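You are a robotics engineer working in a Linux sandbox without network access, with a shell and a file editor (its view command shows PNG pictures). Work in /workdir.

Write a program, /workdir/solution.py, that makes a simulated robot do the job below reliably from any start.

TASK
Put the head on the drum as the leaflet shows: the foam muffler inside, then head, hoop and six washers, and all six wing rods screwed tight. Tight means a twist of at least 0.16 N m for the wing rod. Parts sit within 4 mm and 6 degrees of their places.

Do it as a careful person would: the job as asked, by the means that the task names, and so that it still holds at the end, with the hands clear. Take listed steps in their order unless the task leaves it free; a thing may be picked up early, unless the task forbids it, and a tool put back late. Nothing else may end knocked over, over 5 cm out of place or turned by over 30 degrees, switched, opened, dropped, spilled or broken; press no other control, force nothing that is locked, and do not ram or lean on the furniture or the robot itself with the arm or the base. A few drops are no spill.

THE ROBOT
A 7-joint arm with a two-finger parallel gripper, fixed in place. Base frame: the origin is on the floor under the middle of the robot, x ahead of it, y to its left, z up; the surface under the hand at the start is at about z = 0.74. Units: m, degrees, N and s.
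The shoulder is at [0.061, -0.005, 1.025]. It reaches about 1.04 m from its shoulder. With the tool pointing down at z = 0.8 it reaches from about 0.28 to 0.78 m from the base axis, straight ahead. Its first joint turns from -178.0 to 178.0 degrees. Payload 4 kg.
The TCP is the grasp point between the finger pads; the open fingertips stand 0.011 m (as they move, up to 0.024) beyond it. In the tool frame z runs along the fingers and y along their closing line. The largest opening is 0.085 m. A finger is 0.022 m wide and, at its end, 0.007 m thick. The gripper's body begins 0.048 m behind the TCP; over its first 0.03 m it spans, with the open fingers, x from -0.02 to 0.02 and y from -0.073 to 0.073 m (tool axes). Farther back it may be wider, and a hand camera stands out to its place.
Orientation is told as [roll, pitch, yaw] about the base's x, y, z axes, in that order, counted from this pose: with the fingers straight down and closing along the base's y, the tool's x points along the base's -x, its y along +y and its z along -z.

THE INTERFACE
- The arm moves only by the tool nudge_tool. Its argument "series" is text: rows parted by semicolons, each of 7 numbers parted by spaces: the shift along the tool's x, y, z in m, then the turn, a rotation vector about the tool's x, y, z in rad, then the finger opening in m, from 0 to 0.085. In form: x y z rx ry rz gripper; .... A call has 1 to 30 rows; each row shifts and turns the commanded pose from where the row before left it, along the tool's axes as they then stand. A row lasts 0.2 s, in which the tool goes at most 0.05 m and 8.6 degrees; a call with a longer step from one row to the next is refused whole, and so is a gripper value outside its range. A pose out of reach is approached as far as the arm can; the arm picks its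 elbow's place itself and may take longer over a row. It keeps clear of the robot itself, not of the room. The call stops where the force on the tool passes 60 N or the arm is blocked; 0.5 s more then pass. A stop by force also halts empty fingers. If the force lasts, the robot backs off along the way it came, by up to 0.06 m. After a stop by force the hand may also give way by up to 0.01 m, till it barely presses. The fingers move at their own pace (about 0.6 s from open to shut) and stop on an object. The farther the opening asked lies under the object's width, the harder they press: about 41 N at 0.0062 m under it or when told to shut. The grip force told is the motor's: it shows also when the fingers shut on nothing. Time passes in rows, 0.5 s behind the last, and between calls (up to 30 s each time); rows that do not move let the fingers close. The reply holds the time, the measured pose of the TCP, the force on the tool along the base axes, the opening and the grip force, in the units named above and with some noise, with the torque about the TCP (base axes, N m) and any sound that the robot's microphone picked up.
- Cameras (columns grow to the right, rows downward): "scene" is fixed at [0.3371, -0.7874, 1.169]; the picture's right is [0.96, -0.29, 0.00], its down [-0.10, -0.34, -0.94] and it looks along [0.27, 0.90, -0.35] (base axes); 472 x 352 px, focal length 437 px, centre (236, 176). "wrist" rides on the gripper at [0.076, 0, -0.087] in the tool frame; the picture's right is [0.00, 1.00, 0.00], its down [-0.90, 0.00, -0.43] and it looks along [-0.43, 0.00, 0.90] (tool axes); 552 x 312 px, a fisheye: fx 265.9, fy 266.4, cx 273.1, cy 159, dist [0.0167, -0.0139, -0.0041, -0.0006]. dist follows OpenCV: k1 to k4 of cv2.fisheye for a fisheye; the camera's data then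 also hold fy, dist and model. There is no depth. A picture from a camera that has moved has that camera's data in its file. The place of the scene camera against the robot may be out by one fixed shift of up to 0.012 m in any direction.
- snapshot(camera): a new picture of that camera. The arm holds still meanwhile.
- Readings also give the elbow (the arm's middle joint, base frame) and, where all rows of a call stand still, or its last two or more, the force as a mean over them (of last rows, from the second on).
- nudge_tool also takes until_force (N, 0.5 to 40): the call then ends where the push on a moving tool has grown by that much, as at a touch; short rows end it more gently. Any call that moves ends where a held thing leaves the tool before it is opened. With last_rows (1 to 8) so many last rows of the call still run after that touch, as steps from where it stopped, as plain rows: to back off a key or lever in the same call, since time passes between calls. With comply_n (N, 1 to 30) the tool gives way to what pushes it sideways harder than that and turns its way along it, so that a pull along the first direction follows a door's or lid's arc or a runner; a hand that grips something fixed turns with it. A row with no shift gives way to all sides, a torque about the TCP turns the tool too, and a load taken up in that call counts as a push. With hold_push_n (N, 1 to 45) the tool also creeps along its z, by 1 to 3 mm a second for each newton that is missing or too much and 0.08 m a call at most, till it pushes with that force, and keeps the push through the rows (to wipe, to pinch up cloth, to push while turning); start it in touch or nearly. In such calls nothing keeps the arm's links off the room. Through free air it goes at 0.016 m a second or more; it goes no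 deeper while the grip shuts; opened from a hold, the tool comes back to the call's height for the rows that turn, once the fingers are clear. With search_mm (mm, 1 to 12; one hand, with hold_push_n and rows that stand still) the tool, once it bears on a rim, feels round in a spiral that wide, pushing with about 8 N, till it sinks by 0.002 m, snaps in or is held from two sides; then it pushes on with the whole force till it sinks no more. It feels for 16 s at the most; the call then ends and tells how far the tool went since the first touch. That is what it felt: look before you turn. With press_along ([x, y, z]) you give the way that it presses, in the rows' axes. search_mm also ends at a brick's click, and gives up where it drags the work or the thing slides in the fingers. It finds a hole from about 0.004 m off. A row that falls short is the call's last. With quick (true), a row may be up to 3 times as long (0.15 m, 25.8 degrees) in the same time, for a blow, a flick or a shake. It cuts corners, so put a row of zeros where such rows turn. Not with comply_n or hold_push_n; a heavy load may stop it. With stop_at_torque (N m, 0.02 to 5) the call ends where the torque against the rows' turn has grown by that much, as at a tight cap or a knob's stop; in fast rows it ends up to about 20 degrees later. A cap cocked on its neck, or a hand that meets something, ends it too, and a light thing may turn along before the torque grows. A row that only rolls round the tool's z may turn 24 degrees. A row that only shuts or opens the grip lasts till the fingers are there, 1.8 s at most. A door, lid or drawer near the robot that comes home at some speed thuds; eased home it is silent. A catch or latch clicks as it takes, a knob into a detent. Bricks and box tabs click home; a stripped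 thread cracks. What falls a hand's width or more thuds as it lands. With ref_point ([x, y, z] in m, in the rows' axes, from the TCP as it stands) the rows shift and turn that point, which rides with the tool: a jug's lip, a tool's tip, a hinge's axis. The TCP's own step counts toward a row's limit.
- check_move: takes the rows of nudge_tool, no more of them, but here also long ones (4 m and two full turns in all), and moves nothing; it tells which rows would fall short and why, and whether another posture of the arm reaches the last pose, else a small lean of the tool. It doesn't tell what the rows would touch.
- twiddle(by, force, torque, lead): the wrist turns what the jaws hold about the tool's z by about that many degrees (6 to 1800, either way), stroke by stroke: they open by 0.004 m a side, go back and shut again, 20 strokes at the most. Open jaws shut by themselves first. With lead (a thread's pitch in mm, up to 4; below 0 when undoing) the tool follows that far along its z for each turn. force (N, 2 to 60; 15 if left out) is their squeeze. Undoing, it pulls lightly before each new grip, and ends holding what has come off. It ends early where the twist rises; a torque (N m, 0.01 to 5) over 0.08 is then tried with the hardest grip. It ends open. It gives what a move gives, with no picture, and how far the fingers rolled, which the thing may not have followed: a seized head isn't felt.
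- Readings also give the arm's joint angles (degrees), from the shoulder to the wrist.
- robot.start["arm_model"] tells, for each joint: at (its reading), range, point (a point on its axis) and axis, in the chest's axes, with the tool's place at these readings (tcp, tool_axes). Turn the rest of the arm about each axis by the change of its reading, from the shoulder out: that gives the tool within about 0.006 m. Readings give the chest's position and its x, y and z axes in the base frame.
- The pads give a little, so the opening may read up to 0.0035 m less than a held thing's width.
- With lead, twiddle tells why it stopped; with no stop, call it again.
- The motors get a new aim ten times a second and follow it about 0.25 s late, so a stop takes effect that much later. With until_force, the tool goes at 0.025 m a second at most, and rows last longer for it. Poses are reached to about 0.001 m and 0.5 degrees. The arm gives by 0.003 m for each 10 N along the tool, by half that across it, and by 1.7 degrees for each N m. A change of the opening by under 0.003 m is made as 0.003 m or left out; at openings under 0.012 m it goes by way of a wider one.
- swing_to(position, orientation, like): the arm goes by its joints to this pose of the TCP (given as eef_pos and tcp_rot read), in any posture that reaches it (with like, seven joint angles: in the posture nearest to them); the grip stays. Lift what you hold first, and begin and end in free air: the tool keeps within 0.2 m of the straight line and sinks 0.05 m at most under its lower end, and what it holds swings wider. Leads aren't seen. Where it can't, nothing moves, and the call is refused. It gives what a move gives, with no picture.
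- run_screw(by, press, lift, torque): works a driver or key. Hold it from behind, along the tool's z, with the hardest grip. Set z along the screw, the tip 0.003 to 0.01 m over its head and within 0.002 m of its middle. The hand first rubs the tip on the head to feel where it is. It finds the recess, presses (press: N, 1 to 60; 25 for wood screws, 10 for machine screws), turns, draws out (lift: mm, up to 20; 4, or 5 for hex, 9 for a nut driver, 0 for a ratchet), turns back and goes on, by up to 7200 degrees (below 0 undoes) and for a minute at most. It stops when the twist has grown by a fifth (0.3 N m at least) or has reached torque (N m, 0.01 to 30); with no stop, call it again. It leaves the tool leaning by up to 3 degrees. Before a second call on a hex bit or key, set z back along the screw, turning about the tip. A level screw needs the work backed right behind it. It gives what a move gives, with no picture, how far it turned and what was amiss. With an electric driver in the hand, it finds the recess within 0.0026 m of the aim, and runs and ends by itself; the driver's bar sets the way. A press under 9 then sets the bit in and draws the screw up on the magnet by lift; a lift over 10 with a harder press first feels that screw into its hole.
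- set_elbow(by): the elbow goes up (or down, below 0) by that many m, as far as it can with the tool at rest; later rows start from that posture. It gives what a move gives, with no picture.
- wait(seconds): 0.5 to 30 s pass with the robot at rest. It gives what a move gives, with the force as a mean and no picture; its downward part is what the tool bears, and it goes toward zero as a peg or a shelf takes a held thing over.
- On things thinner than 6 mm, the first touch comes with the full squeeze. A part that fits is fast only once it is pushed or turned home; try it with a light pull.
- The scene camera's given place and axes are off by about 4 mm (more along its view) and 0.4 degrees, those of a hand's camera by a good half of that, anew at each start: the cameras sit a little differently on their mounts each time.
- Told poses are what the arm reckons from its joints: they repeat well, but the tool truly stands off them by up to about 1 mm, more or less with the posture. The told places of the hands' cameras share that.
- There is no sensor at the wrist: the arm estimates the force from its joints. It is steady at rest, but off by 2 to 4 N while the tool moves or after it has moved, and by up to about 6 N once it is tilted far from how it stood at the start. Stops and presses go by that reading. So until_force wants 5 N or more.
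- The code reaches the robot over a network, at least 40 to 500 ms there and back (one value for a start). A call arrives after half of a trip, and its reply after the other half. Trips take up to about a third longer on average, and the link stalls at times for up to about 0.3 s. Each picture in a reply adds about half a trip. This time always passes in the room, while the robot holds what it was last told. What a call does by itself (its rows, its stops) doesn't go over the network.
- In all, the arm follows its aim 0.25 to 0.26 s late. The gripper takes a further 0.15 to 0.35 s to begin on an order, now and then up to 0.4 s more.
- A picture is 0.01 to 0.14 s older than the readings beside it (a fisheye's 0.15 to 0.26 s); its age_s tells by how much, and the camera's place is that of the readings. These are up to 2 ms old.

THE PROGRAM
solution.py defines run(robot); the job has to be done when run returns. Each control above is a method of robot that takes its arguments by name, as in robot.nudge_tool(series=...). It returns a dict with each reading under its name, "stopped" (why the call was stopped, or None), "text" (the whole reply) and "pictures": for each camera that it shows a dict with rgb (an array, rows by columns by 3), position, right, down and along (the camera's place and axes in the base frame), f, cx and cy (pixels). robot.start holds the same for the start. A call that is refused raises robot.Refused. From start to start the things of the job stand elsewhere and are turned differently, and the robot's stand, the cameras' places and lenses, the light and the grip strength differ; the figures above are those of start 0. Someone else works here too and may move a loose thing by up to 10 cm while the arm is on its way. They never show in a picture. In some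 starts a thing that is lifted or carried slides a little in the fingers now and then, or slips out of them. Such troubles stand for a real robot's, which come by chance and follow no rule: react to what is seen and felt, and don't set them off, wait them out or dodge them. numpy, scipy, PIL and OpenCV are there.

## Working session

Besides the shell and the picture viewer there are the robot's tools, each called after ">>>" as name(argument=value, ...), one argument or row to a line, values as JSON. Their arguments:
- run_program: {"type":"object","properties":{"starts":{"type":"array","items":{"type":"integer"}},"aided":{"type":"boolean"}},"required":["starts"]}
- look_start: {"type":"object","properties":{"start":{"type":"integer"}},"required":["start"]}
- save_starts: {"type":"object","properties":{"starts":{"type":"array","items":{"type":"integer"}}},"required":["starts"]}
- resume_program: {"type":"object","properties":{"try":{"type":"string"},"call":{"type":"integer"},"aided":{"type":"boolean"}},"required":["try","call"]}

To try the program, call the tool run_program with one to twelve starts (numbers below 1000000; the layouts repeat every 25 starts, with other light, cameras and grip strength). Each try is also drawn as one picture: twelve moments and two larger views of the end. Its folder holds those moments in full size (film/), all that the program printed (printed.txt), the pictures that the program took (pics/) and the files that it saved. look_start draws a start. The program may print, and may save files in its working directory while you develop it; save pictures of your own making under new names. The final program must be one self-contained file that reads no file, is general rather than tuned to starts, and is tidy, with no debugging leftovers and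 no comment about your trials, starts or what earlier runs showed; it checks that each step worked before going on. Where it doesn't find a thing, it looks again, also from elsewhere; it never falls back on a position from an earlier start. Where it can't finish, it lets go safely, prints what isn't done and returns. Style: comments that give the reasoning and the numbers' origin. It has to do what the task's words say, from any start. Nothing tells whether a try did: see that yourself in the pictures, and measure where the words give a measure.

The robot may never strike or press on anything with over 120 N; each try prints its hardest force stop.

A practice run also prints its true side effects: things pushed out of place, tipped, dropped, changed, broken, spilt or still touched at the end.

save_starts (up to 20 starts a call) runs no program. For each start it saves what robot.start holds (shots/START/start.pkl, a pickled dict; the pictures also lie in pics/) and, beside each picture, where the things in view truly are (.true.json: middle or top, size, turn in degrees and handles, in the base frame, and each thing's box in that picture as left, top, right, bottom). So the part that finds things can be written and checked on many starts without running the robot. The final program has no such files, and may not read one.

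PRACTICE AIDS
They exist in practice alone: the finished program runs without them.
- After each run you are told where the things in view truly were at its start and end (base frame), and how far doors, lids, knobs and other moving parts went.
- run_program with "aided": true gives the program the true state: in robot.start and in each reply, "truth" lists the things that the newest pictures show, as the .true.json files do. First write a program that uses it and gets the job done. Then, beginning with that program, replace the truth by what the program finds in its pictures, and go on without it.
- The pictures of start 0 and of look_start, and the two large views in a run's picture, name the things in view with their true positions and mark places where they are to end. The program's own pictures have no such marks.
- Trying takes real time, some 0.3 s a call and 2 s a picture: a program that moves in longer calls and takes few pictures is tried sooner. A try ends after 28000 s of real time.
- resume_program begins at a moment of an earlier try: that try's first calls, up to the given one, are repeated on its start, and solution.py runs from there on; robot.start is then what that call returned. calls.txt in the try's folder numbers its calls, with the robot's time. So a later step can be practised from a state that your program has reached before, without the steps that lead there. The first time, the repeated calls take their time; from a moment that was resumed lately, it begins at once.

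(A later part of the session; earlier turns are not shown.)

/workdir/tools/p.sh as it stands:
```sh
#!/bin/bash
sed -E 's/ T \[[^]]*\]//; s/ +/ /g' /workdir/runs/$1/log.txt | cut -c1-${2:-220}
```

View /workdir/start0/pics/000_scene.png

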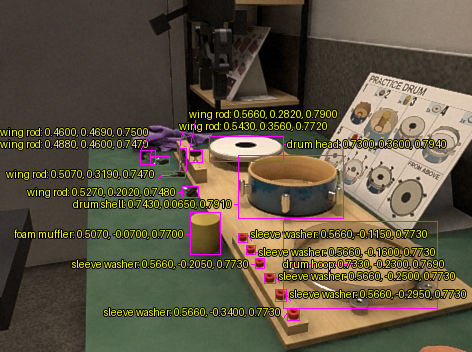

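```bash
cd /workdir && tools/p.sh 023_start105 200 | grep -n "=====" ; tools/p.sh 023_start105 200 | sed -n '/===== draw/,/===== rod 2/p' | head -130
```

```text
17:===== muffler t 85.9 cpu 9
28:===== head t 157.6 cpu 16
62:===== rack t 315.8 cpu 27
542:===== draw t 2064.8 cpu 222
558:===== hoop t 2130.5 cpu 224
577:===== washers t 2198.5 cpu 226
628:===== rod 3 t 2407.3 cpu 230
644:===== rod 0 t 2568.6 cpu 235
663:===== rod 2 t 2760.3 cpu 241
679:===== rod 5 t 2931.0 cpu 246
976:===== rod 1 t 4064.8 cpu 373
1193:===== rod 4 t 5115.8 cpu 480
1970:===== FAILED t 8693.2 cpu 926
===== draw t 2064.8 cpu 222
 round 0.77 [0.4442 0.6071 0.812 ] 44.9 tilt 0.0
 located shell shot 288 [0.0354 0. 0.812 ] true-model [-0.2 -0.1 0. ] tilt 0/0.0 yaw 0.1 | free 0.77 [ 0. 0.1 -0.1] tilt 0.2
draw need 0.14
 down floor 0.0361 off [-0.0004 0.0004 -0.0004] | p [0.3537 0.5177 0.8157] err [-0.4 0.4 -0.4] F [0.7 1.1 1.8] op 0.0363 0.0 q [ 57 46 -8 83 13 42 -26] t 2095.5 
 shut | p [0.354 0.5173 0.816 ] err [-0.1 -0. -0.1] F [0.8 1.4 1.4] op 0.0159 44.0 q [ 57 46 -8 83 13 42 -26] t 2096.7 
 drawn | p [0.277 0.3949 0.8159] err [ 1.2 3.2 -0.2] F [5. 8.7 1.8] op 0.0159 43.6 q [ 59 32 -6 114 15 24 -32] t 2100.3 
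 round 0.87 [0.3574 0.4949 0.812 ] 51.43 tilt 0.0
 located shell shot 290 [-0.1054 -0.0181 0.812 ] true-model [-0.4 0.1 0. ] tilt 0/0.0 yaw -0.4 | free 0.88 [ 0. 0.1 -0.2] tilt 0.2
draw need 0.005
 down floor 0.0501 off [ 0.0001 0.0004 -0.0006] | p [0.2781 0.3958 0.8155] err [ 0.1 0.4 -0.6] F [1.3 1. 0.6] op 0.0363 0.1 q [ 57 32 -8 114 15 25 -25] t 2118.5 
 shut | p [0.2786 0.3955 0.8157] err [ 0.6 0.1 -0.4] F [ 2.8 -1.8 2.1] op 0.0159 44.1 q [ 56 33 -8 113 15 25 -24] t 2119.7 
 drawn | p [0.2733 0.3882 0.8153] err [ 1.9 4. -0.8] F [5.6 7. 2.4] op 0.0159 44.0 q [ 57 32 -7 116 15 22 -25] t 2120.7 
 round 0.89 [0.3522 0.4882 0.812 ] 51.56 tilt 0.0
 located shell shot 292 [-0.1138 -0.0192 0.812 ] true-model [-0.2 -0.2 0. ] tilt 0/0.0 yaw 0.4 | free 0.89 [ 0.1 0.1 -0.1] tilt 0.3
draw need 0.0
===== hoop t 2130.5 cpu 224
 round 0.89 [0.6458 0.3913 0.768 ] 44.95 tilt 0.0
 located hoop shot 294 [ 0.0256 -0.2952 0.768 ] true-model [ 0.2 -0.3 0. ] tilt 0/0.0 yaw 0.0 | free 0.89 [0. 0.1 0.7] tilt 0.0
hoop miss 322.1
 down floor 0.0140 off [-0.0002 0.0006 0.0013] | p [0.5719 0.4657 0.7937] err [-0.2 0.6 1.3] F [1.4 2. 0.8] op 0.0244 0.2 q [40 68 -8 38 7 75 0] t 2149.9 
 shut | p [0.5718 0.4657 0.7936] err [-0.3 0.6 1.2] F [1.4 2.1 0.7] op 0.003 39.8 q [40 68 -7 38 7 75 0] t 2151.1 
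 lifted | p [0.5713 0.4648 0.9327] err [-0.8 -0.3 0.3] F [-0.2 1. -2.3] op 0.0033 39.5 q [41 64 -7 20 6 96 1] t 2154.3 
 in hand shot 295 hoop true-model [ 0.2 -0.5 -0.2] tilt 2/2.3 yaw 0.6
 in hand share 0.75
 in hand shot 295 hoop true-model [ 0.2 -0.4 -5.6] tilt 2/1.7 yaw 0.5
 hoop down | p [0.2689 0.5549 0.8549] err [0. 0. 0.] F [1.4 2.7 3. ] op 0.003 39.3 q [ 64 49 -9 67 6 65 -22] t 2165.7 STOP stopped in row 6: the force on the tool changed by as much as was aske 
 round 0.84 [0.3532 0.4878 0.828 ] 51.99 tilt 0.0
 located hoop shot 297 [-0.1133 -0.0202 0.828 ] true-model [0.8 0.2 0. ] tilt 0/0.0 yaw 0.0 | free 0.86 [0.2 0.1 0.8] tilt 0.0
hoop miss 2.0
 down floor 0.0711 off [ 0.0004 0.0001 -0.0002] | p [0.2714 0.5521 0.8582] err [ 0.4 0.1 -0.2] F [2.6 2.6 4.2] op 0.0241 0.0 q [ 64 48 -11 69 9 64 -23] t 2185.7 
 shut | p [0.2713 0.5521 0.8584] err [0.3 0.1 0. ] F [2.5 2.6 4.2] op 0.003 39.1 q [ 64 48 -11 69 9 64 -23] t 2187.1 
 round 0.87 [0.3534 0.4881 0.828 ] 51.69 tilt 0.0
 located hoop shot 299 [-0.113 -0.0202 0.828 ] true-model [-0.4 -0.1 0. ] tilt 0/0.0 yaw 0.3 | free 0.87 [0.2 0.1 0.8] tilt 0.1
hoop miss 1.5
===== washers t 2198.5 cpu 226
 ear 0 shot 300 share 0.67 true-model [-1.1 -0.1] red 0 washer-ear [] False
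 washer shot 301 true-model [ 0.3 -0.5 0. ] tilt 0/0.0 yaw -15.0
 down floor 0.0025 off [-0. 0.0002 -0.0002] | p [0.4457 0.3547 0.7967] err [-0. 0.2 -0.2] F [1.7 1.8 1.9] op 0.0296 0.1 q [ 46 45 6 89 -5 47 -60] t 2214.3 
 shut | p [0.4457 0.3547 0.7968] err [-0. 0.2 -0.1] F [1.5 1.5 2.4] op 0.0159 20.6 q [ 46 45 6 89 -5 47 -60] t 2215.4 
 lifted | p [0.4457 0.3545 0.8473] err [-0. 0. 0.4] F [0.7 3. 1.2] op 0.0159 21.1 q [ 46 40 6 87 -5 53 -60] t 2217.2 
 in hand shot 302 washer true-model [ 0.7 0.5 -0.2] tilt 0/179.9 yaw 6.2
 washer down [-0.4 0. -0.2] | p [0.4282 0.5835 0.8547] err [-0.4 0. 0.8] F [1.2 1.6 5.5] op 0.0159 20.8 q [56 65 -8 34 7 82 -8] t 2225.8 
 ear 0 shot 303 share 0.61 true-model [-0.5 -0.4] red 1 washer-ear [array([-0.2, -0.1])] ('true', array([0. , 0.2, 3. ]), 0)
 ear 1 shot 304 share 0.82 true-model [-0.1 -1.2] red 0 washer-ear [] False
 washer shot 305 true-model [-0. 0.5 0. ] tilt 0/0.0 yaw -15.0
 down floor 0.0025 off [-0. 0.0001 0.0001] | p [0.478 0.3226 0.797 ] err [-0. 0.1 0.1] F [0.9 1.8 3.2] op 0.03 0.1 q [35 45 -4 88 4 47 -6] t 2247.9 
 shut | p [0.478 0.3227 0.7971] err [-0. 0.2 0.2] F [0.9 1.6 2.5] op 0.0155 16.8 q [36 45 -4 88 4 46 -7] t 2249.3 
 lifted | p [0.478 0.3226 0.8476] err [-0. 0.1 0.7] F [0.6 1.6 2.1] op 0.0155 17.0 q [35 41 -4 86 3 54 -6] t 2251.1 
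 in hand shot 306 washer true-model [ 0.1 -0.4 0. ] tilt 0/180.0 yaw 11.3
 washer down [0.2 0.2 0.1] | p [0.3089 0.6016 0.855 ] err [0.2 0.2 1.1] F [0.4 1.5 4.5] op 0.0155 16.9 q [ 60 58 -20 50 18 74 36] t 2260.0 
 ear 1 shot 307 share 0.81 true-model [-0.2 -1.5] red 1 washer-ear [array([ 0.4, -0. ])] ('true', array([ 0.1, -0.7, 3. ]), 0)
 SWING [ 54. 48. -22. 60. 17. 75. 39.] -> [ 65. 36. 1. 70. -1. 74. 108.] 6s rows would give [ 46. 44. -37. 75. 26. 70. 88.]
 ear 2 shot 308 share 0.84 true-model [ 0.4 -2. ] red 0 washer-ear [] False
 washer shot 309 true-model [-0.1 0.1 0. ] tilt 0/0.0 yaw -15.0
 down floor 0.0025 off [ 0.0001 -0.0006 -0.0001] | p [0.5102 0.2903 0.7968] err [ 0.1 -0.6 -0.1] F [0.5 3.2 1.4] op 0.03 0.1 q [ 44 47 20 87 -19 49 72] t 2285.4 
 shut | p [0.5099 0.2914 0.7968] err [-0.2 0.5 -0.1] F [0.7 3.1 1.6] op 0.0155 17.5 q [ 44 47 20 87 -19 49 72] t 2286.6 
 lifted | p [0.5105 0.2913 0.8469] err [ 0.4 0.4 -0. ] F [2.3 1.9 2.4] op 0.0155 16.9 q [ 46 42 22 85 -18 56 71] t 2288.4 
 in hand shot 310 washer true-model [ 0.1 -0.4 -0.2] tilt 0/179.9 yaw 14.9
 washer down [-0.1 -0.1 -0.2] | p [0.2337 0.5067 0.8547] err [0. 0. 0.] F [0.7 2. 3.6] op 0.0155 16.9 q [ 71 41 1 83 -1 56 101] t 2297.6 STOP stopped in row 5: the force on the tool changed by as much
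 ear 2 shot 311 share 0.86 true-model [ 0.3 -1. ] red 1 washer-ear [array([ 0.9, -0.1])] ('true', array([ 0.2, -0.8, 3. ]), 0)
 ear 3 shot 312 share 0.72 true-model [1.4 0.2] red 0 washer-ear [] False
 SWING [ 86. 21. 31. 110. -14. 53. 4.] -> [29. 28. 0. 84. -0. 68. -3.] 5s rows would give [ 51. 38. 36. 95. -26. 55. 20.]
 washer shot 313 true-model [0.2 0. 0. ] tilt 0/0.0 yaw -15.0
 down floor 0.0025 off [-0.0008 0.0002 -0.0001] | p [0.541 0.2592 0.7968] err [-0.8 0.2 -0.1] F [0.8 2.9 1.9] op 0.03 0.1 q [28 47 0 84 0 49 -3] t 2322.5 
 shut | p [0.5422 0.2597 0.7971] err [0.4 0.7 0.2] F [1.7 2.5 1.4] op 0.0152 16.8 q [28 47 0 83 0 50 -3] t 2324.4 
 lifted | p [0.5422 0.2594 0.8472] err [0.4 0.4 0.3] F [2.8 1.3 3.7] op 0.0152 17.0 q [28 43 0 81 0 56 -3] t 2326.2 
 in hand shot 314 washer true-model [-0.5 -0.6 0.1] tilt 0/179.9 yaw 19.6
 washer down [ 0.4 0.3 -0.1] | p [0.2785 0.3937 0.8548] err [0. 0. 0.] F [-0.1 2.1 3.4] op 0.0152 16.6 q [ 55 32 -9 102 6 46 -15] t 2334.3 STOP stopped in row 4: the force on the tool changed by as mu
 ear 3 shot 315 share 0.66 true-model [ 0.8 -0.1] red 1 washer-ear [array([0.3, 0.1])] ('true', array([0.3, 0.2, 3. ]), 0)
 ear 4 shot 316 share 0.72 true-model [-0.7 0.4] red 0 washer-ear [] False
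 washer shot 317 true-model [-0.7 -0. 0. ] tilt 0/0.0 yaw -15.0
 down floor 0.0025 off [ 0.0007 -0.0001 -0.0005] | p [0.5744 0.2269 0.7964] err [ 0.7 -0.1 -0.5] F [1.3 1. 2. ] op 0.0296 0.0 q [20 49 -6 80 5 52 24] t 2355.8 
 shut | p [0.574 0.2266 0.7971] err [ 0.3 -0.4 0.2] F [2. 0.3 2.6] op 0.0159 20.9 q [21 49 -6 80 5 51 24] t 2357.2 
 lifted | p [0.5735 0.2272 0.8467] err [-0.2 0.2 -0.2] F [1.5 1.8 1. ] op 0.0159 21.1 q [20 45 -6 78 5 57 24] t 2359.0 
 in hand shot 318 washer true-model [-0.7 -0.3 1.1] tilt 2/179.9 yaw -7.2
 washer down [-0.2 0.6 -0. ] | p [0.3988 0.376 0.8549] err [0. 0. 0.] F [0.9 2.1 4.4] op 0.0159 21.7 q [ 36 40 -20 90 16 54 51] t 2367.2 STOP stopped in row 4: the force on the tool changed by as much
 ear 4 shot 319 share 0.72 true-model [-0.6 0.8] red 1 washer-ear [array([0.2, 0.6])] ('true', array([0.1, 1. , 3. ]), 0)
 ear 5 shot 320 share 0.73 true-model [-0.7 0.4] red 0 washer-ear [] False
 washer shot 321 true-model [-0.2 -0.3 0. ] tilt 0/0.0 yaw -15.0
 down floor 0.0025 off [0.0001 0.0003 0.0001] | p [0.6053 0.1956 0.797 ] err [0.1 0.3 0.1] F [-0.8 2.7 2.7] op 0.03 0.0 q [21 51 3 76 -2 54 0] t 2390.4 
 shut | p [0.6053 0.1955 0.7973] err [0.1 0.2 0.4] F [-0.8 2.7 2.9] op 0.0155 20.5 q [21 50 3 76 -2 54 0] t 2391.6 
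 lifted | p [0.605 0.1952 0.8473] err [-0.2 -0.1 0.4] F [-0.2 2.6 3. ] op 0.0155 20.6 q [21 47 3 73 -2 60 0] t 2393.5 
 in hand shot 322 washer true-model [-0.4 0.1 -0.3] tilt 0/179.9 yaw 27.1
 washer down [-0.1 0.3 0.2] | p [0.4734 0.4711 0.8551] err [-0.1 0.3 1.2] F [0.2 0.2 4.1] op 0.0155 21.1 q [ 52 53 8 59 -7 69 -53] t 2401.6 
 ear 5 shot 323 share 0.83 true-model [-0.8 0.4] red 1 washer-ear [array([-0.7, 0.5])] ('true', array([-0.6, 0.2, 3. ]), 0)
===== rod 3 t 2407.3 cpu 230
 ear 3 shot 324 share 0.72 true-model [ 0.4 -0. ] red 1 washer-ear [array([0.1, 0.2])] ('true', array([-0.1, 0.3, 3. ]), 0)
next rod shot 325 t 2416.0 cpu 230
 rod [-141 217 790] hole 1 tilt 0 m 121 s 0.94 err [ 0.8 -0.1 -0.5] tilt 0 yaw -0
PLAN w 0.007 lean 0 theta 0 cam 0.0 way [0. 0. 1.] inner [0. 0. 0.019] hole 3 heading 0 cpu 235
 down floor 0.0175 off [ 0.0006 -0.0003 -0.0001] | p [0.1664 0.6356 0.8339] err [ 0.6 -0.3 -0.1] F [0.9 2.3 1.7] op 0.0148 0.1 q [ 75 58 -14 54 13 69 4] t 2426.5 
 shut | p [0.1661 0.6357 0.834 ] err [ 0.3 -0.2 0. ] F [0.3 2.5 1.7] op 0.0067 43.5 q [ 75 58 -14 54 13 69 4] t 2427.7 
 lifted | p [0.1658 0.6357 0.8893] err [-0. -0.2 0.3] F [0.7 1.2 2. ] op 0.0067 43.4 q [ 75 55 -15 50 12 77 5] t 2429.5 
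 hover share 0.89 tip moved [-0.6 -0.1 -0. ]
 in hand shot 326 true-model [-0.8 0. 0.9] tilt 2/0
 rod down [-1.1 -0.5 -0.5] | p [0.2771 0.3924 0.8855] err [0. 0. 0.] F [ 0. 2.7 -1.9] op 0.0067 43.5 q [ 55 30 -9 99 5 52 -11] t 2438.4 STOP stopped in row 14: the force on the tool changed by as much
 stroke 0 turned 90 off [ 0. -1.2 0.6] | p [0.2782 0.3917 0.8858] err [ 0. -1.2 0.8] F [ 0.1 -4.4 1.4] op 0.0067 43.4 q [ 99 40 61 102 -40 63 -59] t 2444.9 
 stroke 4 turned 180 off [-1.3 0. -0.1] | p [0.2769 0.3929 0.8831] err [-1.3 0. -0.1] F [ 0.8 -3.6 1.8] op 0.0067 43.7 q [ 99 41 62 102 -40 63 -59] t 2487.1 
 stroke 8 turned 180 off [-1.6 0.1 -0.6] | p [0.2766 0.393 0.8806] err [-1.6 0.1 -0.6] F [-1.2 -4.1 2.9] op 0.0067 43.5 q [ 99 41 62 102 -41 62 -59] t 2526.8 
 stroke 12 turned 104 off [-3.8 2.3 -0.9] | p [0.2744 0.3952 0.8785] err [0. 0. 0.] F [0. 4.7 2.8] op 0.0078 44.2 q [ 64 30 5 100 -4 50 -17] t 2563.0 STOP stopped in row 6: the torque grew by the amou
 twist 0.57 -0.21
===== rod 0 t 2568.6 cpu 235
 ear 0 shot 327 share 0.41 true-model [ 4.2 -2.2] red 1 washer-ear [array([ 3.9, -1.7])] ('true', array([ 3.4, -1.9, 3. ]), 0)
 round 0.61 [0.3537 0.4886 0.828 ] 49.87 tilt 0.0
 located hoop shot 329 [-0.1124 -0.02 0.828 ] true-model [ 0.3 -0.6 0. ] tilt 0/0.0 yaw 0.1 | free 0.67 [0.2 0.3 1.6] tilt 0.6
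 ear 0 shot 330 share 0.74 true-model [-0.3 -1. ] red 1 washer-ear [array([-0.6, -0.5])] ('true', array([-1. , -0.7, 3. ]), 0)
next rod shot 331 t 2589.2 cpu 236
 rod [-141 311 790] hole 3 tilt 0 m 116 s 0.85 err [ 0.6 0.2 -0.5] tilt 0 yaw 1
PLAN w 0.007 lean 15 theta 15 cam -0.3 way [0. 0. 1.] inner [-0.0001 -0. 0.0189] hole 0 heading 68 cpu 240
 down floor 0.0149 off [ 0.0006 -0.0001 0.0001] | p [0.1024 0.6979 0.8334] err [ 0.6 -0.1 0.1] F [-0.2 1.8 3.1] op 0.0148 0.0 q [ 76 57 -16 59 6 53 32] t 2600.6 
 shut | p [0.1022 0.6977 0.8331] err [ 0.4 -0.3 -0.2] F [-0.1 1.6 3.2] op 0.0067 43.3 q [ 76 57 -16 59 6 53 32] t 2601.8 
 lifted | p [0.1024 0.6987 0.8892] err [0.6 0.7 0.9] F [-1.4 1.1 0.9] op 0.0067 43.6 q [ 76 54 -16 54 5 60 32] t 2603.6 
 hover share 0.00 tip moved [0. 0. 0.]
 in hand shot 332 true-model [-0.1 0.8 0.1] tilt 1/0
 rod down [-0.2 -0.5 -0.6] | p [0.4294 0.5762 0.8847] err [0. 0. 0.] F [ 1.2 -1. 2.3] op 0.007 43.9 q [54 49 -4 64 0 53 12] t 2613.2 STOP stopped in row 14: the force on the tool changed by as much as
 stroke 0 turned 105 off [ 0.1 -0.1 -0.1] | p [0.4315 0.5811 0.8851] err [ 0.1 -0.1 0.1] F [0.8 2.1 2.4] op 0.0067 43.4 q [ 66 65 40 32 -35 89 -84] t 2624.9 
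 stroke 4 turned 180 off [ 0.1 -0.1 -0.6] | p [0.4315 0.5811 0.8826] err [ 0.1 -0.1 -0.6] F [0.3 2.9 0.7] op 0.0067 43.2 q [ 66 65 39 32 -35 89 -83] t 2668.1 
 stroke 8 turned 180 off [ 0.4 -0.1 -0.6] | p [0.4318 0.5811 0.8806] err [ 0.4 -0.1 -0.6] F [ 0.3 -1.5 1. ] op 0.0067 43.9 q [ 66 65 39 32 -35 89 -84] t 2713.6 
 stroke 12 turned 77 off [0.3 0.5 0.1] | p [0.4317 0.5817 0.8796] err [0. 0. 0.] F [0.3 1.9 2.7] op 0.0078 44.1 q [ 60 63 14 32 -12 86 13] t 2754.7 STOP stopped in row 5: the torque grew by the amount
 twist 0.64 -0.38
===== rod 2 t 2760.3 cpu 241
```

```bash
cd /workdir && tools/p.sh 023_start105 170 | sed -n '663,760p' | grep -v "^ REJ\|^ rod \["; tools/p.sh 023_start105 170 | sed -n '1193,1240p' | grep -v "^ REJ\|^ rod \["; cat runs/023_start105/printed.txt | tail -30
```

```text
===== rod 2 t 2760.3 cpu 241
 ear 2 shot 333 share 0.76 true-model [ 0.8 -0.7] red 1 washer-ear [array([ 0.7, -0.4])] ('true', array([ 1. , -0.7, 3. ]), 0)
next rod shot 334 t 2772.2 cpu 241
PLAN w 0.007 lean 15 theta 15 cam -0.3 way [0. 0. 1.] inner [-0.0001 -0. 0.0189] hole 2 heading 65 cpu 246
 down floor 0.0149 off [0.0003 0.0008 0.0002] | p [0.068 0.7315 0.8335] err [0.3 0.8 0.2] F [2.4 2. 0.5] op 0.0152 0.1 q [84 60 -4 49 -5 58 34] t 2782.8 
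 shut | p [0.0679 0.7315 0.8335] err [0.2 0.8 0.2] F [2.4 2. 0.7] op 0.007 44.2 q [84 60 -4 49 -5 58 34] t 2783.9 
 lifted | p [0.068 0.7313 0.8892] err [0.3 0.6 0.9] F [0.1 0.5 0.8] op 0.007 43.4 q [85 57 -3 44 -6 65 33] t 2785.8 
 hover share 0.00 tip moved [0. 0. 0.]
 in hand shot 335 true-model [-0.6 -0.8 0.2] tilt 1/0
 rod down [-0.3 0.7 -0.2] | p [0.2324 0.5067 0.8851] err [0. 0. 0.] F [2. 2. 1.3] op 0.007 43.0 q [ 79 31 10 100 -7 35 -1] t 2795.1 STOP stopped in row 14: the force on t
 stroke 0 turned 90 off [-0.6 0. -0. ] | p [0.2341 0.5103 0.8852] err [-0.6 0. 0.2] F [-0.4 2. 1.6] op 0.0067 43.2 q [106 58 76 82 -56 83 -55] t 2806.4 
 stroke 4 turned 180 off [-1.2 0.9 -0.7] | p [0.2335 0.5112 0.8825] err [-1.2 0.9 -0.7] F [-1.3 3.1 0.6] op 0.0067 44.3 q [106 58 76 82 -57 82 -55] t 2845.1 
 stroke 8 turned 180 off [-1.4 0.5 0.5] | p [0.2333 0.5108 0.8817] err [-1.4 0.5 0.5] F [-2. -0.1 2.2] op 0.0067 43.3 q [106 58 76 82 -57 82 -55] t 2886.1 
 stroke 12 turned 92 off [-0.9 0.8 0. ] | p [0.2338 0.5111 0.8795] err [0. 0. 0.] F [3.7 3.9 1. ] op 0.0078 43.9 q [78 40 12 81 -9 60 -1] t 2925.4 STOP stopped in row 6: 
 twist 0.5 -0.28
===== rod 5 t 2931.0 cpu 246
 ear 5 shot 336 share 0.85 true-model [-0. 0.1] red 1 washer-ear [array([-0.7, 0.2])] ('true', array([-0.2, 0.1, 3. ]), 0)
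study shot 339 t 2949.8 cpu 251
no plan [-0.103 0.2349 0.7584]
study shot 342 t 2968.5 cpu 252
study shot 345 t 2982.8 cpu 254
no plan [-0.1033 0.2349 0.7578]
study shot 348 t 2997.3 cpu 255
study shot 351 t 3011.8 cpu 257
no plan [-0.1028 0.2344 0.7593]
aligned 12
survey shot 361 t 3058.2 cpu 267
study shot 364 t 3080.6 cpu 270
no plan [-0.1033 0.2348 0.7579]
study shot 367 t 3098.9 cpu 273
study shot 370 t 3119.9 cpu 274
study shot 373 t 3135.7 cpu 277
study shot 376 t 3152.4 cpu 278
no plan [-0.1032 0.2347 0.7582]
study shot 379 t 3168.5 cpu 280
no plan [-0.1028 0.2344 0.7592]
 SWING [ 87. 33. -16. 90. 24. 56. -82.] -> [95. 33. -2. 77. 3. 59. -8.] 6s rows would give [ 76. 41. -34. 82. 30. 54. -28.]
aligned 11
survey shot 389 t 3215.2 cpu 288
===== rod 4 t 5115.8 cpu 480
 ear 4 shot 663 share 0.83 true-model [-0.4 0.8] red 1 washer-ear [array([-0.4, 0.7])] ('true', array([-0.7, 0.5, 3. ]), 0)
study shot 666 t 5134.9 cpu 482
no plan [-0.1039 0.2338 0.7584]
 SWING [ 82. 62. 28. 45. -23. 77. -81.] -> [ 89. 57. 1. 38. 34. 92. -102.] 5s rows would give [103. 70. 42. 51. -4. 70. -95.]
study shot 669 t 5154.9 cpu 484
study shot 672 t 5169.1 cpu 485
 SWING [ 71. 55. -22. 65. 22. 64. -74.] -> [77. 50. -2. 42. 2. 86. -6.] 6s rows would give [ 64. 60. -34. 56. 31. 69. -22.]
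study shot 675 t 5186.6 cpu 486
no plan [-0.1036 0.2337 0.7578]
study shot 678 t 5199.9 cpu 487
no plan [-0.1037 0.2338 0.7573]
aligned 16
survey shot 688 t 5242.2 cpu 495
study shot 691 t 5261.0 cpu 496
no plan [-0.1038 0.2339 0.7578]
study shot 694 t 5277.5 cpu 499
study shot 697 t 5291.8 cpu 503
study shot 700 t 5306.8 cpu 504
no plan [-0.1036 0.2337 0.7581]
study shot 703 t 5320.4 cpu 505
no plan [-0.1038 0.234 0.7577]
 SWING [ 55. 43. -31. 84. 26. 36. -5.] -> [ 56. 28. -2. 90. -17. 43. 41.] 5s rows would give [ 33. 39. -38. 95. 22. 32. 11.]
aligned 16
survey shot 713 t 5368.0 cpu 513
```

```bash
cd /workdir && for r in runs/023_*; do echo $r; tools/p.sh ${r#runs/} 150 | grep -E "located (shell|hoop)|hoop miss|=====|rod down" | cut -c1-130; done | head -150
```

```text
runs/023_start100
 located shell shot 15 [ 0.035 -0.0009 0.812 ] true-model [-0.7 -1.4 0. ] tilt 0/0.0 yaw 0.0 | free 0.80 [-0. -0.1 0.1] tilt 0.2
===== muffler t 83.8 cpu 9
===== head t 138.6 cpu 14
===== FAILED t 568.8 cpu 64
runs/023_start102
 located shell shot 15 [0.0347 0.0005 0.812 ] true-model [ 0.6 -0.2 0. ] tilt 0/0.0 yaw -0.1 | free 0.71 [ 0.1 -0.1 -0.1] tilt 0.4
===== muffler t 88.2 cpu 9
===== head t 136.5 cpu 14
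===== rack t 450.5 cpu 45
===== draw t 1783.5 cpu 160
 located shell shot 252 [0.0348 0.0003 0.812 ] true-model [ 0.3 -0.2 0. ] tilt 0/0.0 yaw -0.1 | free 0.67 [ 0.1 -0.1 -0.5] tilt 0.
 located shell shot 254 [-0.0282 -0.0037 0.812 ] true-model [ 0.3 -1.2 0. ] tilt 0/0.0 yaw -0.4 | free 0.71 [ 0. -0.2 -0.5] tilt 0
===== hoop t 1819.5 cpu 162
 located hoop shot 256 [ 0.0245 -0.2947 0.768 ] true-model [ 0.3 -0.3 0. ] tilt 0/0.0 yaw -0.2 | free 0.84 [ 0.1 -0. 0.8] tilt 0.2
hoop miss 298.2
 located hoop shot 259 [-0.0281 -0.0035 0.828 ] true-model [ 0.2 -1.4 0. ] tilt 0/0.0 yaw -0.6 | free 0.73 [ 0.1 -0.2 0.7] tilt 0.
hoop miss 0.7
===== washers t 1868.6 cpu 163
===== FAILED t 2146.1 cpu 168
runs/023_start105
 located shell shot 15 [ 0.0349 -0. 0.812 ] true-model [-0. -0.1 0. ] tilt 0/0.0 yaw 0.1 | free 0.77 [0. 0.1 0.2] tilt 0.3
===== muffler t 85.9 cpu 9
===== head t 157.6 cpu 16
===== rack t 315.8 cpu 27
===== draw t 2064.8 cpu 222
 located shell shot 288 [0.0354 0. 0.812 ] true-model [-0.2 -0.1 0. ] tilt 0/0.0 yaw 0.1 | free 0.77 [ 0. 0.1 -0.1] tilt 0.2
 located shell shot 290 [-0.1054 -0.0181 0.812 ] true-model [-0.4 0.1 0. ] tilt 0/0.0 yaw -0.4 | free 0.88 [ 0. 0.1 -0.2] tilt 0.2
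 located shell shot 292 [-0.1138 -0.0192 0.812 ] true-model [-0.2 -0.2 0. ] tilt 0/0.0 yaw 0.4 | free 0.89 [ 0.1 0.1 -0.1] tilt 0.
===== hoop t 2130.5 cpu 224
 located hoop shot 294 [ 0.0256 -0.2952 0.768 ] true-model [ 0.2 -0.3 0. ] tilt 0/0.0 yaw 0.0 | free 0.89 [0. 0.1 0.7] tilt 0.0
hoop miss 322.1
 located hoop shot 297 [-0.1133 -0.0202 0.828 ] true-model [0.8 0.2 0. ] tilt 0/0.0 yaw 0.0 | free 0.86 [0.2 0.1 0.8] tilt 0.0
hoop miss 2.0
 located hoop shot 299 [-0.113 -0.0202 0.828 ] true-model [-0.4 -0.1 0. ] tilt 0/0.0 yaw 0.3 | free 0.87 [0.2 0.1 0.8] tilt 0.1
hoop miss 1.5
===== washers t 2198.5 cpu 226
===== rod 3 t 2407.3 cpu 230
 rod down [-1.1 -0.5 -0.5] | p [0.2771 0.3924 0.8855] err [0. 0. 0.] F [ 0. 2.7 -1.9] op 0.0067 43.5 q [ 55 30 -9 99 5 52 -11] t 2
===== rod 0 t 2568.6 cpu 235
 located hoop shot 329 [-0.1124 -0.02 0.828 ] true-model [ 0.3 -0.6 0. ] tilt 0/0.0 yaw 0.1 | free 0.67 [0.2 0.3 1.6] tilt 0.6
 rod down [-0.2 -0.5 -0.6] | p [0.4294 0.5762 0.8847] err [0. 0. 0.] F [ 1.2 -1. 2.3] op 0.007 43.9 q [54 49 -4 64 0 53 12] t 2613
===== rod 2 t 2760.3 cpu 241
 rod down [-0.3 0.7 -0.2] | p [0.2324 0.5067 0.8851] err [0. 0. 0.] F [2. 2. 1.3] op 0.007 43.0 q [ 79 31 10 100 -7 35 -1] t 2795.
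===== rod 5 t 2931.0 cpu 246
 rod down [ 0. -0.6 -0.2] | p [0.4725 0.4675 0.8858] err [0. 0. 0.] F [1.4 1.5 0.6] op 0.0067 43.1 q [ 41 52 -18 58 14 72 48] t 39
===== rod 1 t 4064.8 cpu 373
 rod down [-0.7 -0.1 -0.6] | p [0.3128 0.604 0.8854] err [0. 0. 0.] F [-2.6 2.4 0.2] op 0.0067 43.8 q [ 60 58 -23 46 19 80 2] t 49
===== rod 4 t 5115.8 cpu 480
===== FAILED t 8693.2 cpu 926
runs/023_start106
 located shell shot 15 [0.0351 0.0002 0.812 ] true-model [-0.2 -0.4 0. ] tilt 0/0.0 yaw -0.0 | free 0.72 [ 0.1 -0. -0.2] tilt 0.3
===== muffler t 90.5 cpu 10
===== FAILED t 490.8 cpu 27
runs/023_start114
 located shell shot 15 [0.035 0.0004 0.812 ] true-model [ 1. -0.6 0. ] tilt 0/0.0 yaw 0.0 | free 0.77 [0. 0. 0.] tilt 0.0
===== muffler t 69.6 cpu 8
===== FAILED t 335.5 cpu 31
runs/023_start115
 located shell shot 15 [ 0.0349 -0. 0.812 ] true-model [0.7 0.1 0. ] tilt 0/0.0 yaw 0.1 | free 0.71 [ 0.1 -0.2 0.3] tilt 0.5
===== muffler t 105.6 cpu 9
===== FAILED t 574.8 cpu 27
runs/023_start121
 located shell shot 15 [ 0.0349 -0.0004 0.812 ] true-model [0.4 0.4 0. ] tilt 0/0.0 yaw 0.2 | free 0.78 [ 0. -0.1 -0.2] tilt 0.2
===== muffler t 87.2 cpu 9
===== head t 142.3 cpu 14
===== rack t 270.7 cpu 25
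===== draw t 1708.4 cpu 173
 located shell shot 266 [0.0366 0.0007 0.812 ] true-model [0.2 0.3 0. ] tilt 0/0.0 yaw 0.2 | free 0.76 [ 0. -0. -0.4] tilt 0.2
 located shell shot 268 [-0.039 -0.0075 0.812 ] true-model [0.8 0.4 0. ] tilt 0/0.0 yaw 0.5 | free 0.75 [-0. -0.1 -0.5] tilt 0.3
 located shell shot 270 [-0.0466 -0.009 0.812 ] true-model [ 0.5 -0. 0. ] tilt 0/0.0 yaw -0.2 | free 0.78 [ 0.1 0. -0.5] tilt 0.4
===== hoop t 1775.9 cpu 175
 located hoop shot 272 [ 0.0267 -0.2946 0.768 ] true-model [0.5 0.6 0. ] tilt 0/0.0 yaw 0.1 | free 0.82 [0.1 0.3 0.4] tilt 0.4
hoop miss 307.8
 located hoop shot 275 [-0.0461 -0.0112 0.828 ] true-model [0.9 0.1 0. ] tilt 0/0.0 yaw 0.4 | free 0.75 [0.4 0.2 0.8] tilt 0.2
hoop miss 3.4
 located hoop shot 277 [-0.048 -0.0098 0.828 ] true-model [0.9 0.7 0. ] tilt 0/0.0 yaw -0.4 | free 0.74 [0.2 0.1 0.9] tilt 0.1
hoop miss 3.3
 located hoop shot 279 [-0.0479 -0.0109 0.828 ] true-model [0.8 0.8 0. ] tilt 0/0.0 yaw 0.6 | free 0.73 [0.2 0.2 0.7] tilt 0.1
hoop miss 3.9
 located hoop shot 281 [-0.0469 -0.01 0.828 ] true-model [0.8 0.9 0. ] tilt 0/0.0 yaw 0.6 | free 0.77 [0.2 0. 0.8] tilt 0.1
hoop miss 1.4
===== washers t 1886.1 cpu 178
 located hoop shot 307 [-0.0486 -0.0106 0.828 ] true-model [0.5 0.6 0. ] tilt 0/0.0 yaw 0.6 | free 0.65 [0.3 0.2 0.9] tilt 0.4
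===== rod 3 t 2159.4 cpu 183
 rod down [0.4 0.2 4.2] | p [0.4867 0.1406 0.8902] err [0. 0. 0.] F [-0.6 1.4 1.7] op 0.0073 24.8 q [ 18 28 1 100 -1 51 14] t 2201
===== FAILED t 2629.1 cpu 190
runs/023_start124
 located shell shot 15 [ 0.035 -0.0001 0.812 ] true-model [ 0. -1.3 0. ] tilt 0/0.0 yaw -0.2 | free 0.79 [0.1 0.1 0.2] tilt 0.3
===== muffler t 101.9 cpu 9
===== head t 173.9 cpu 12
===== FAILED t 774.6 cpu 61
```

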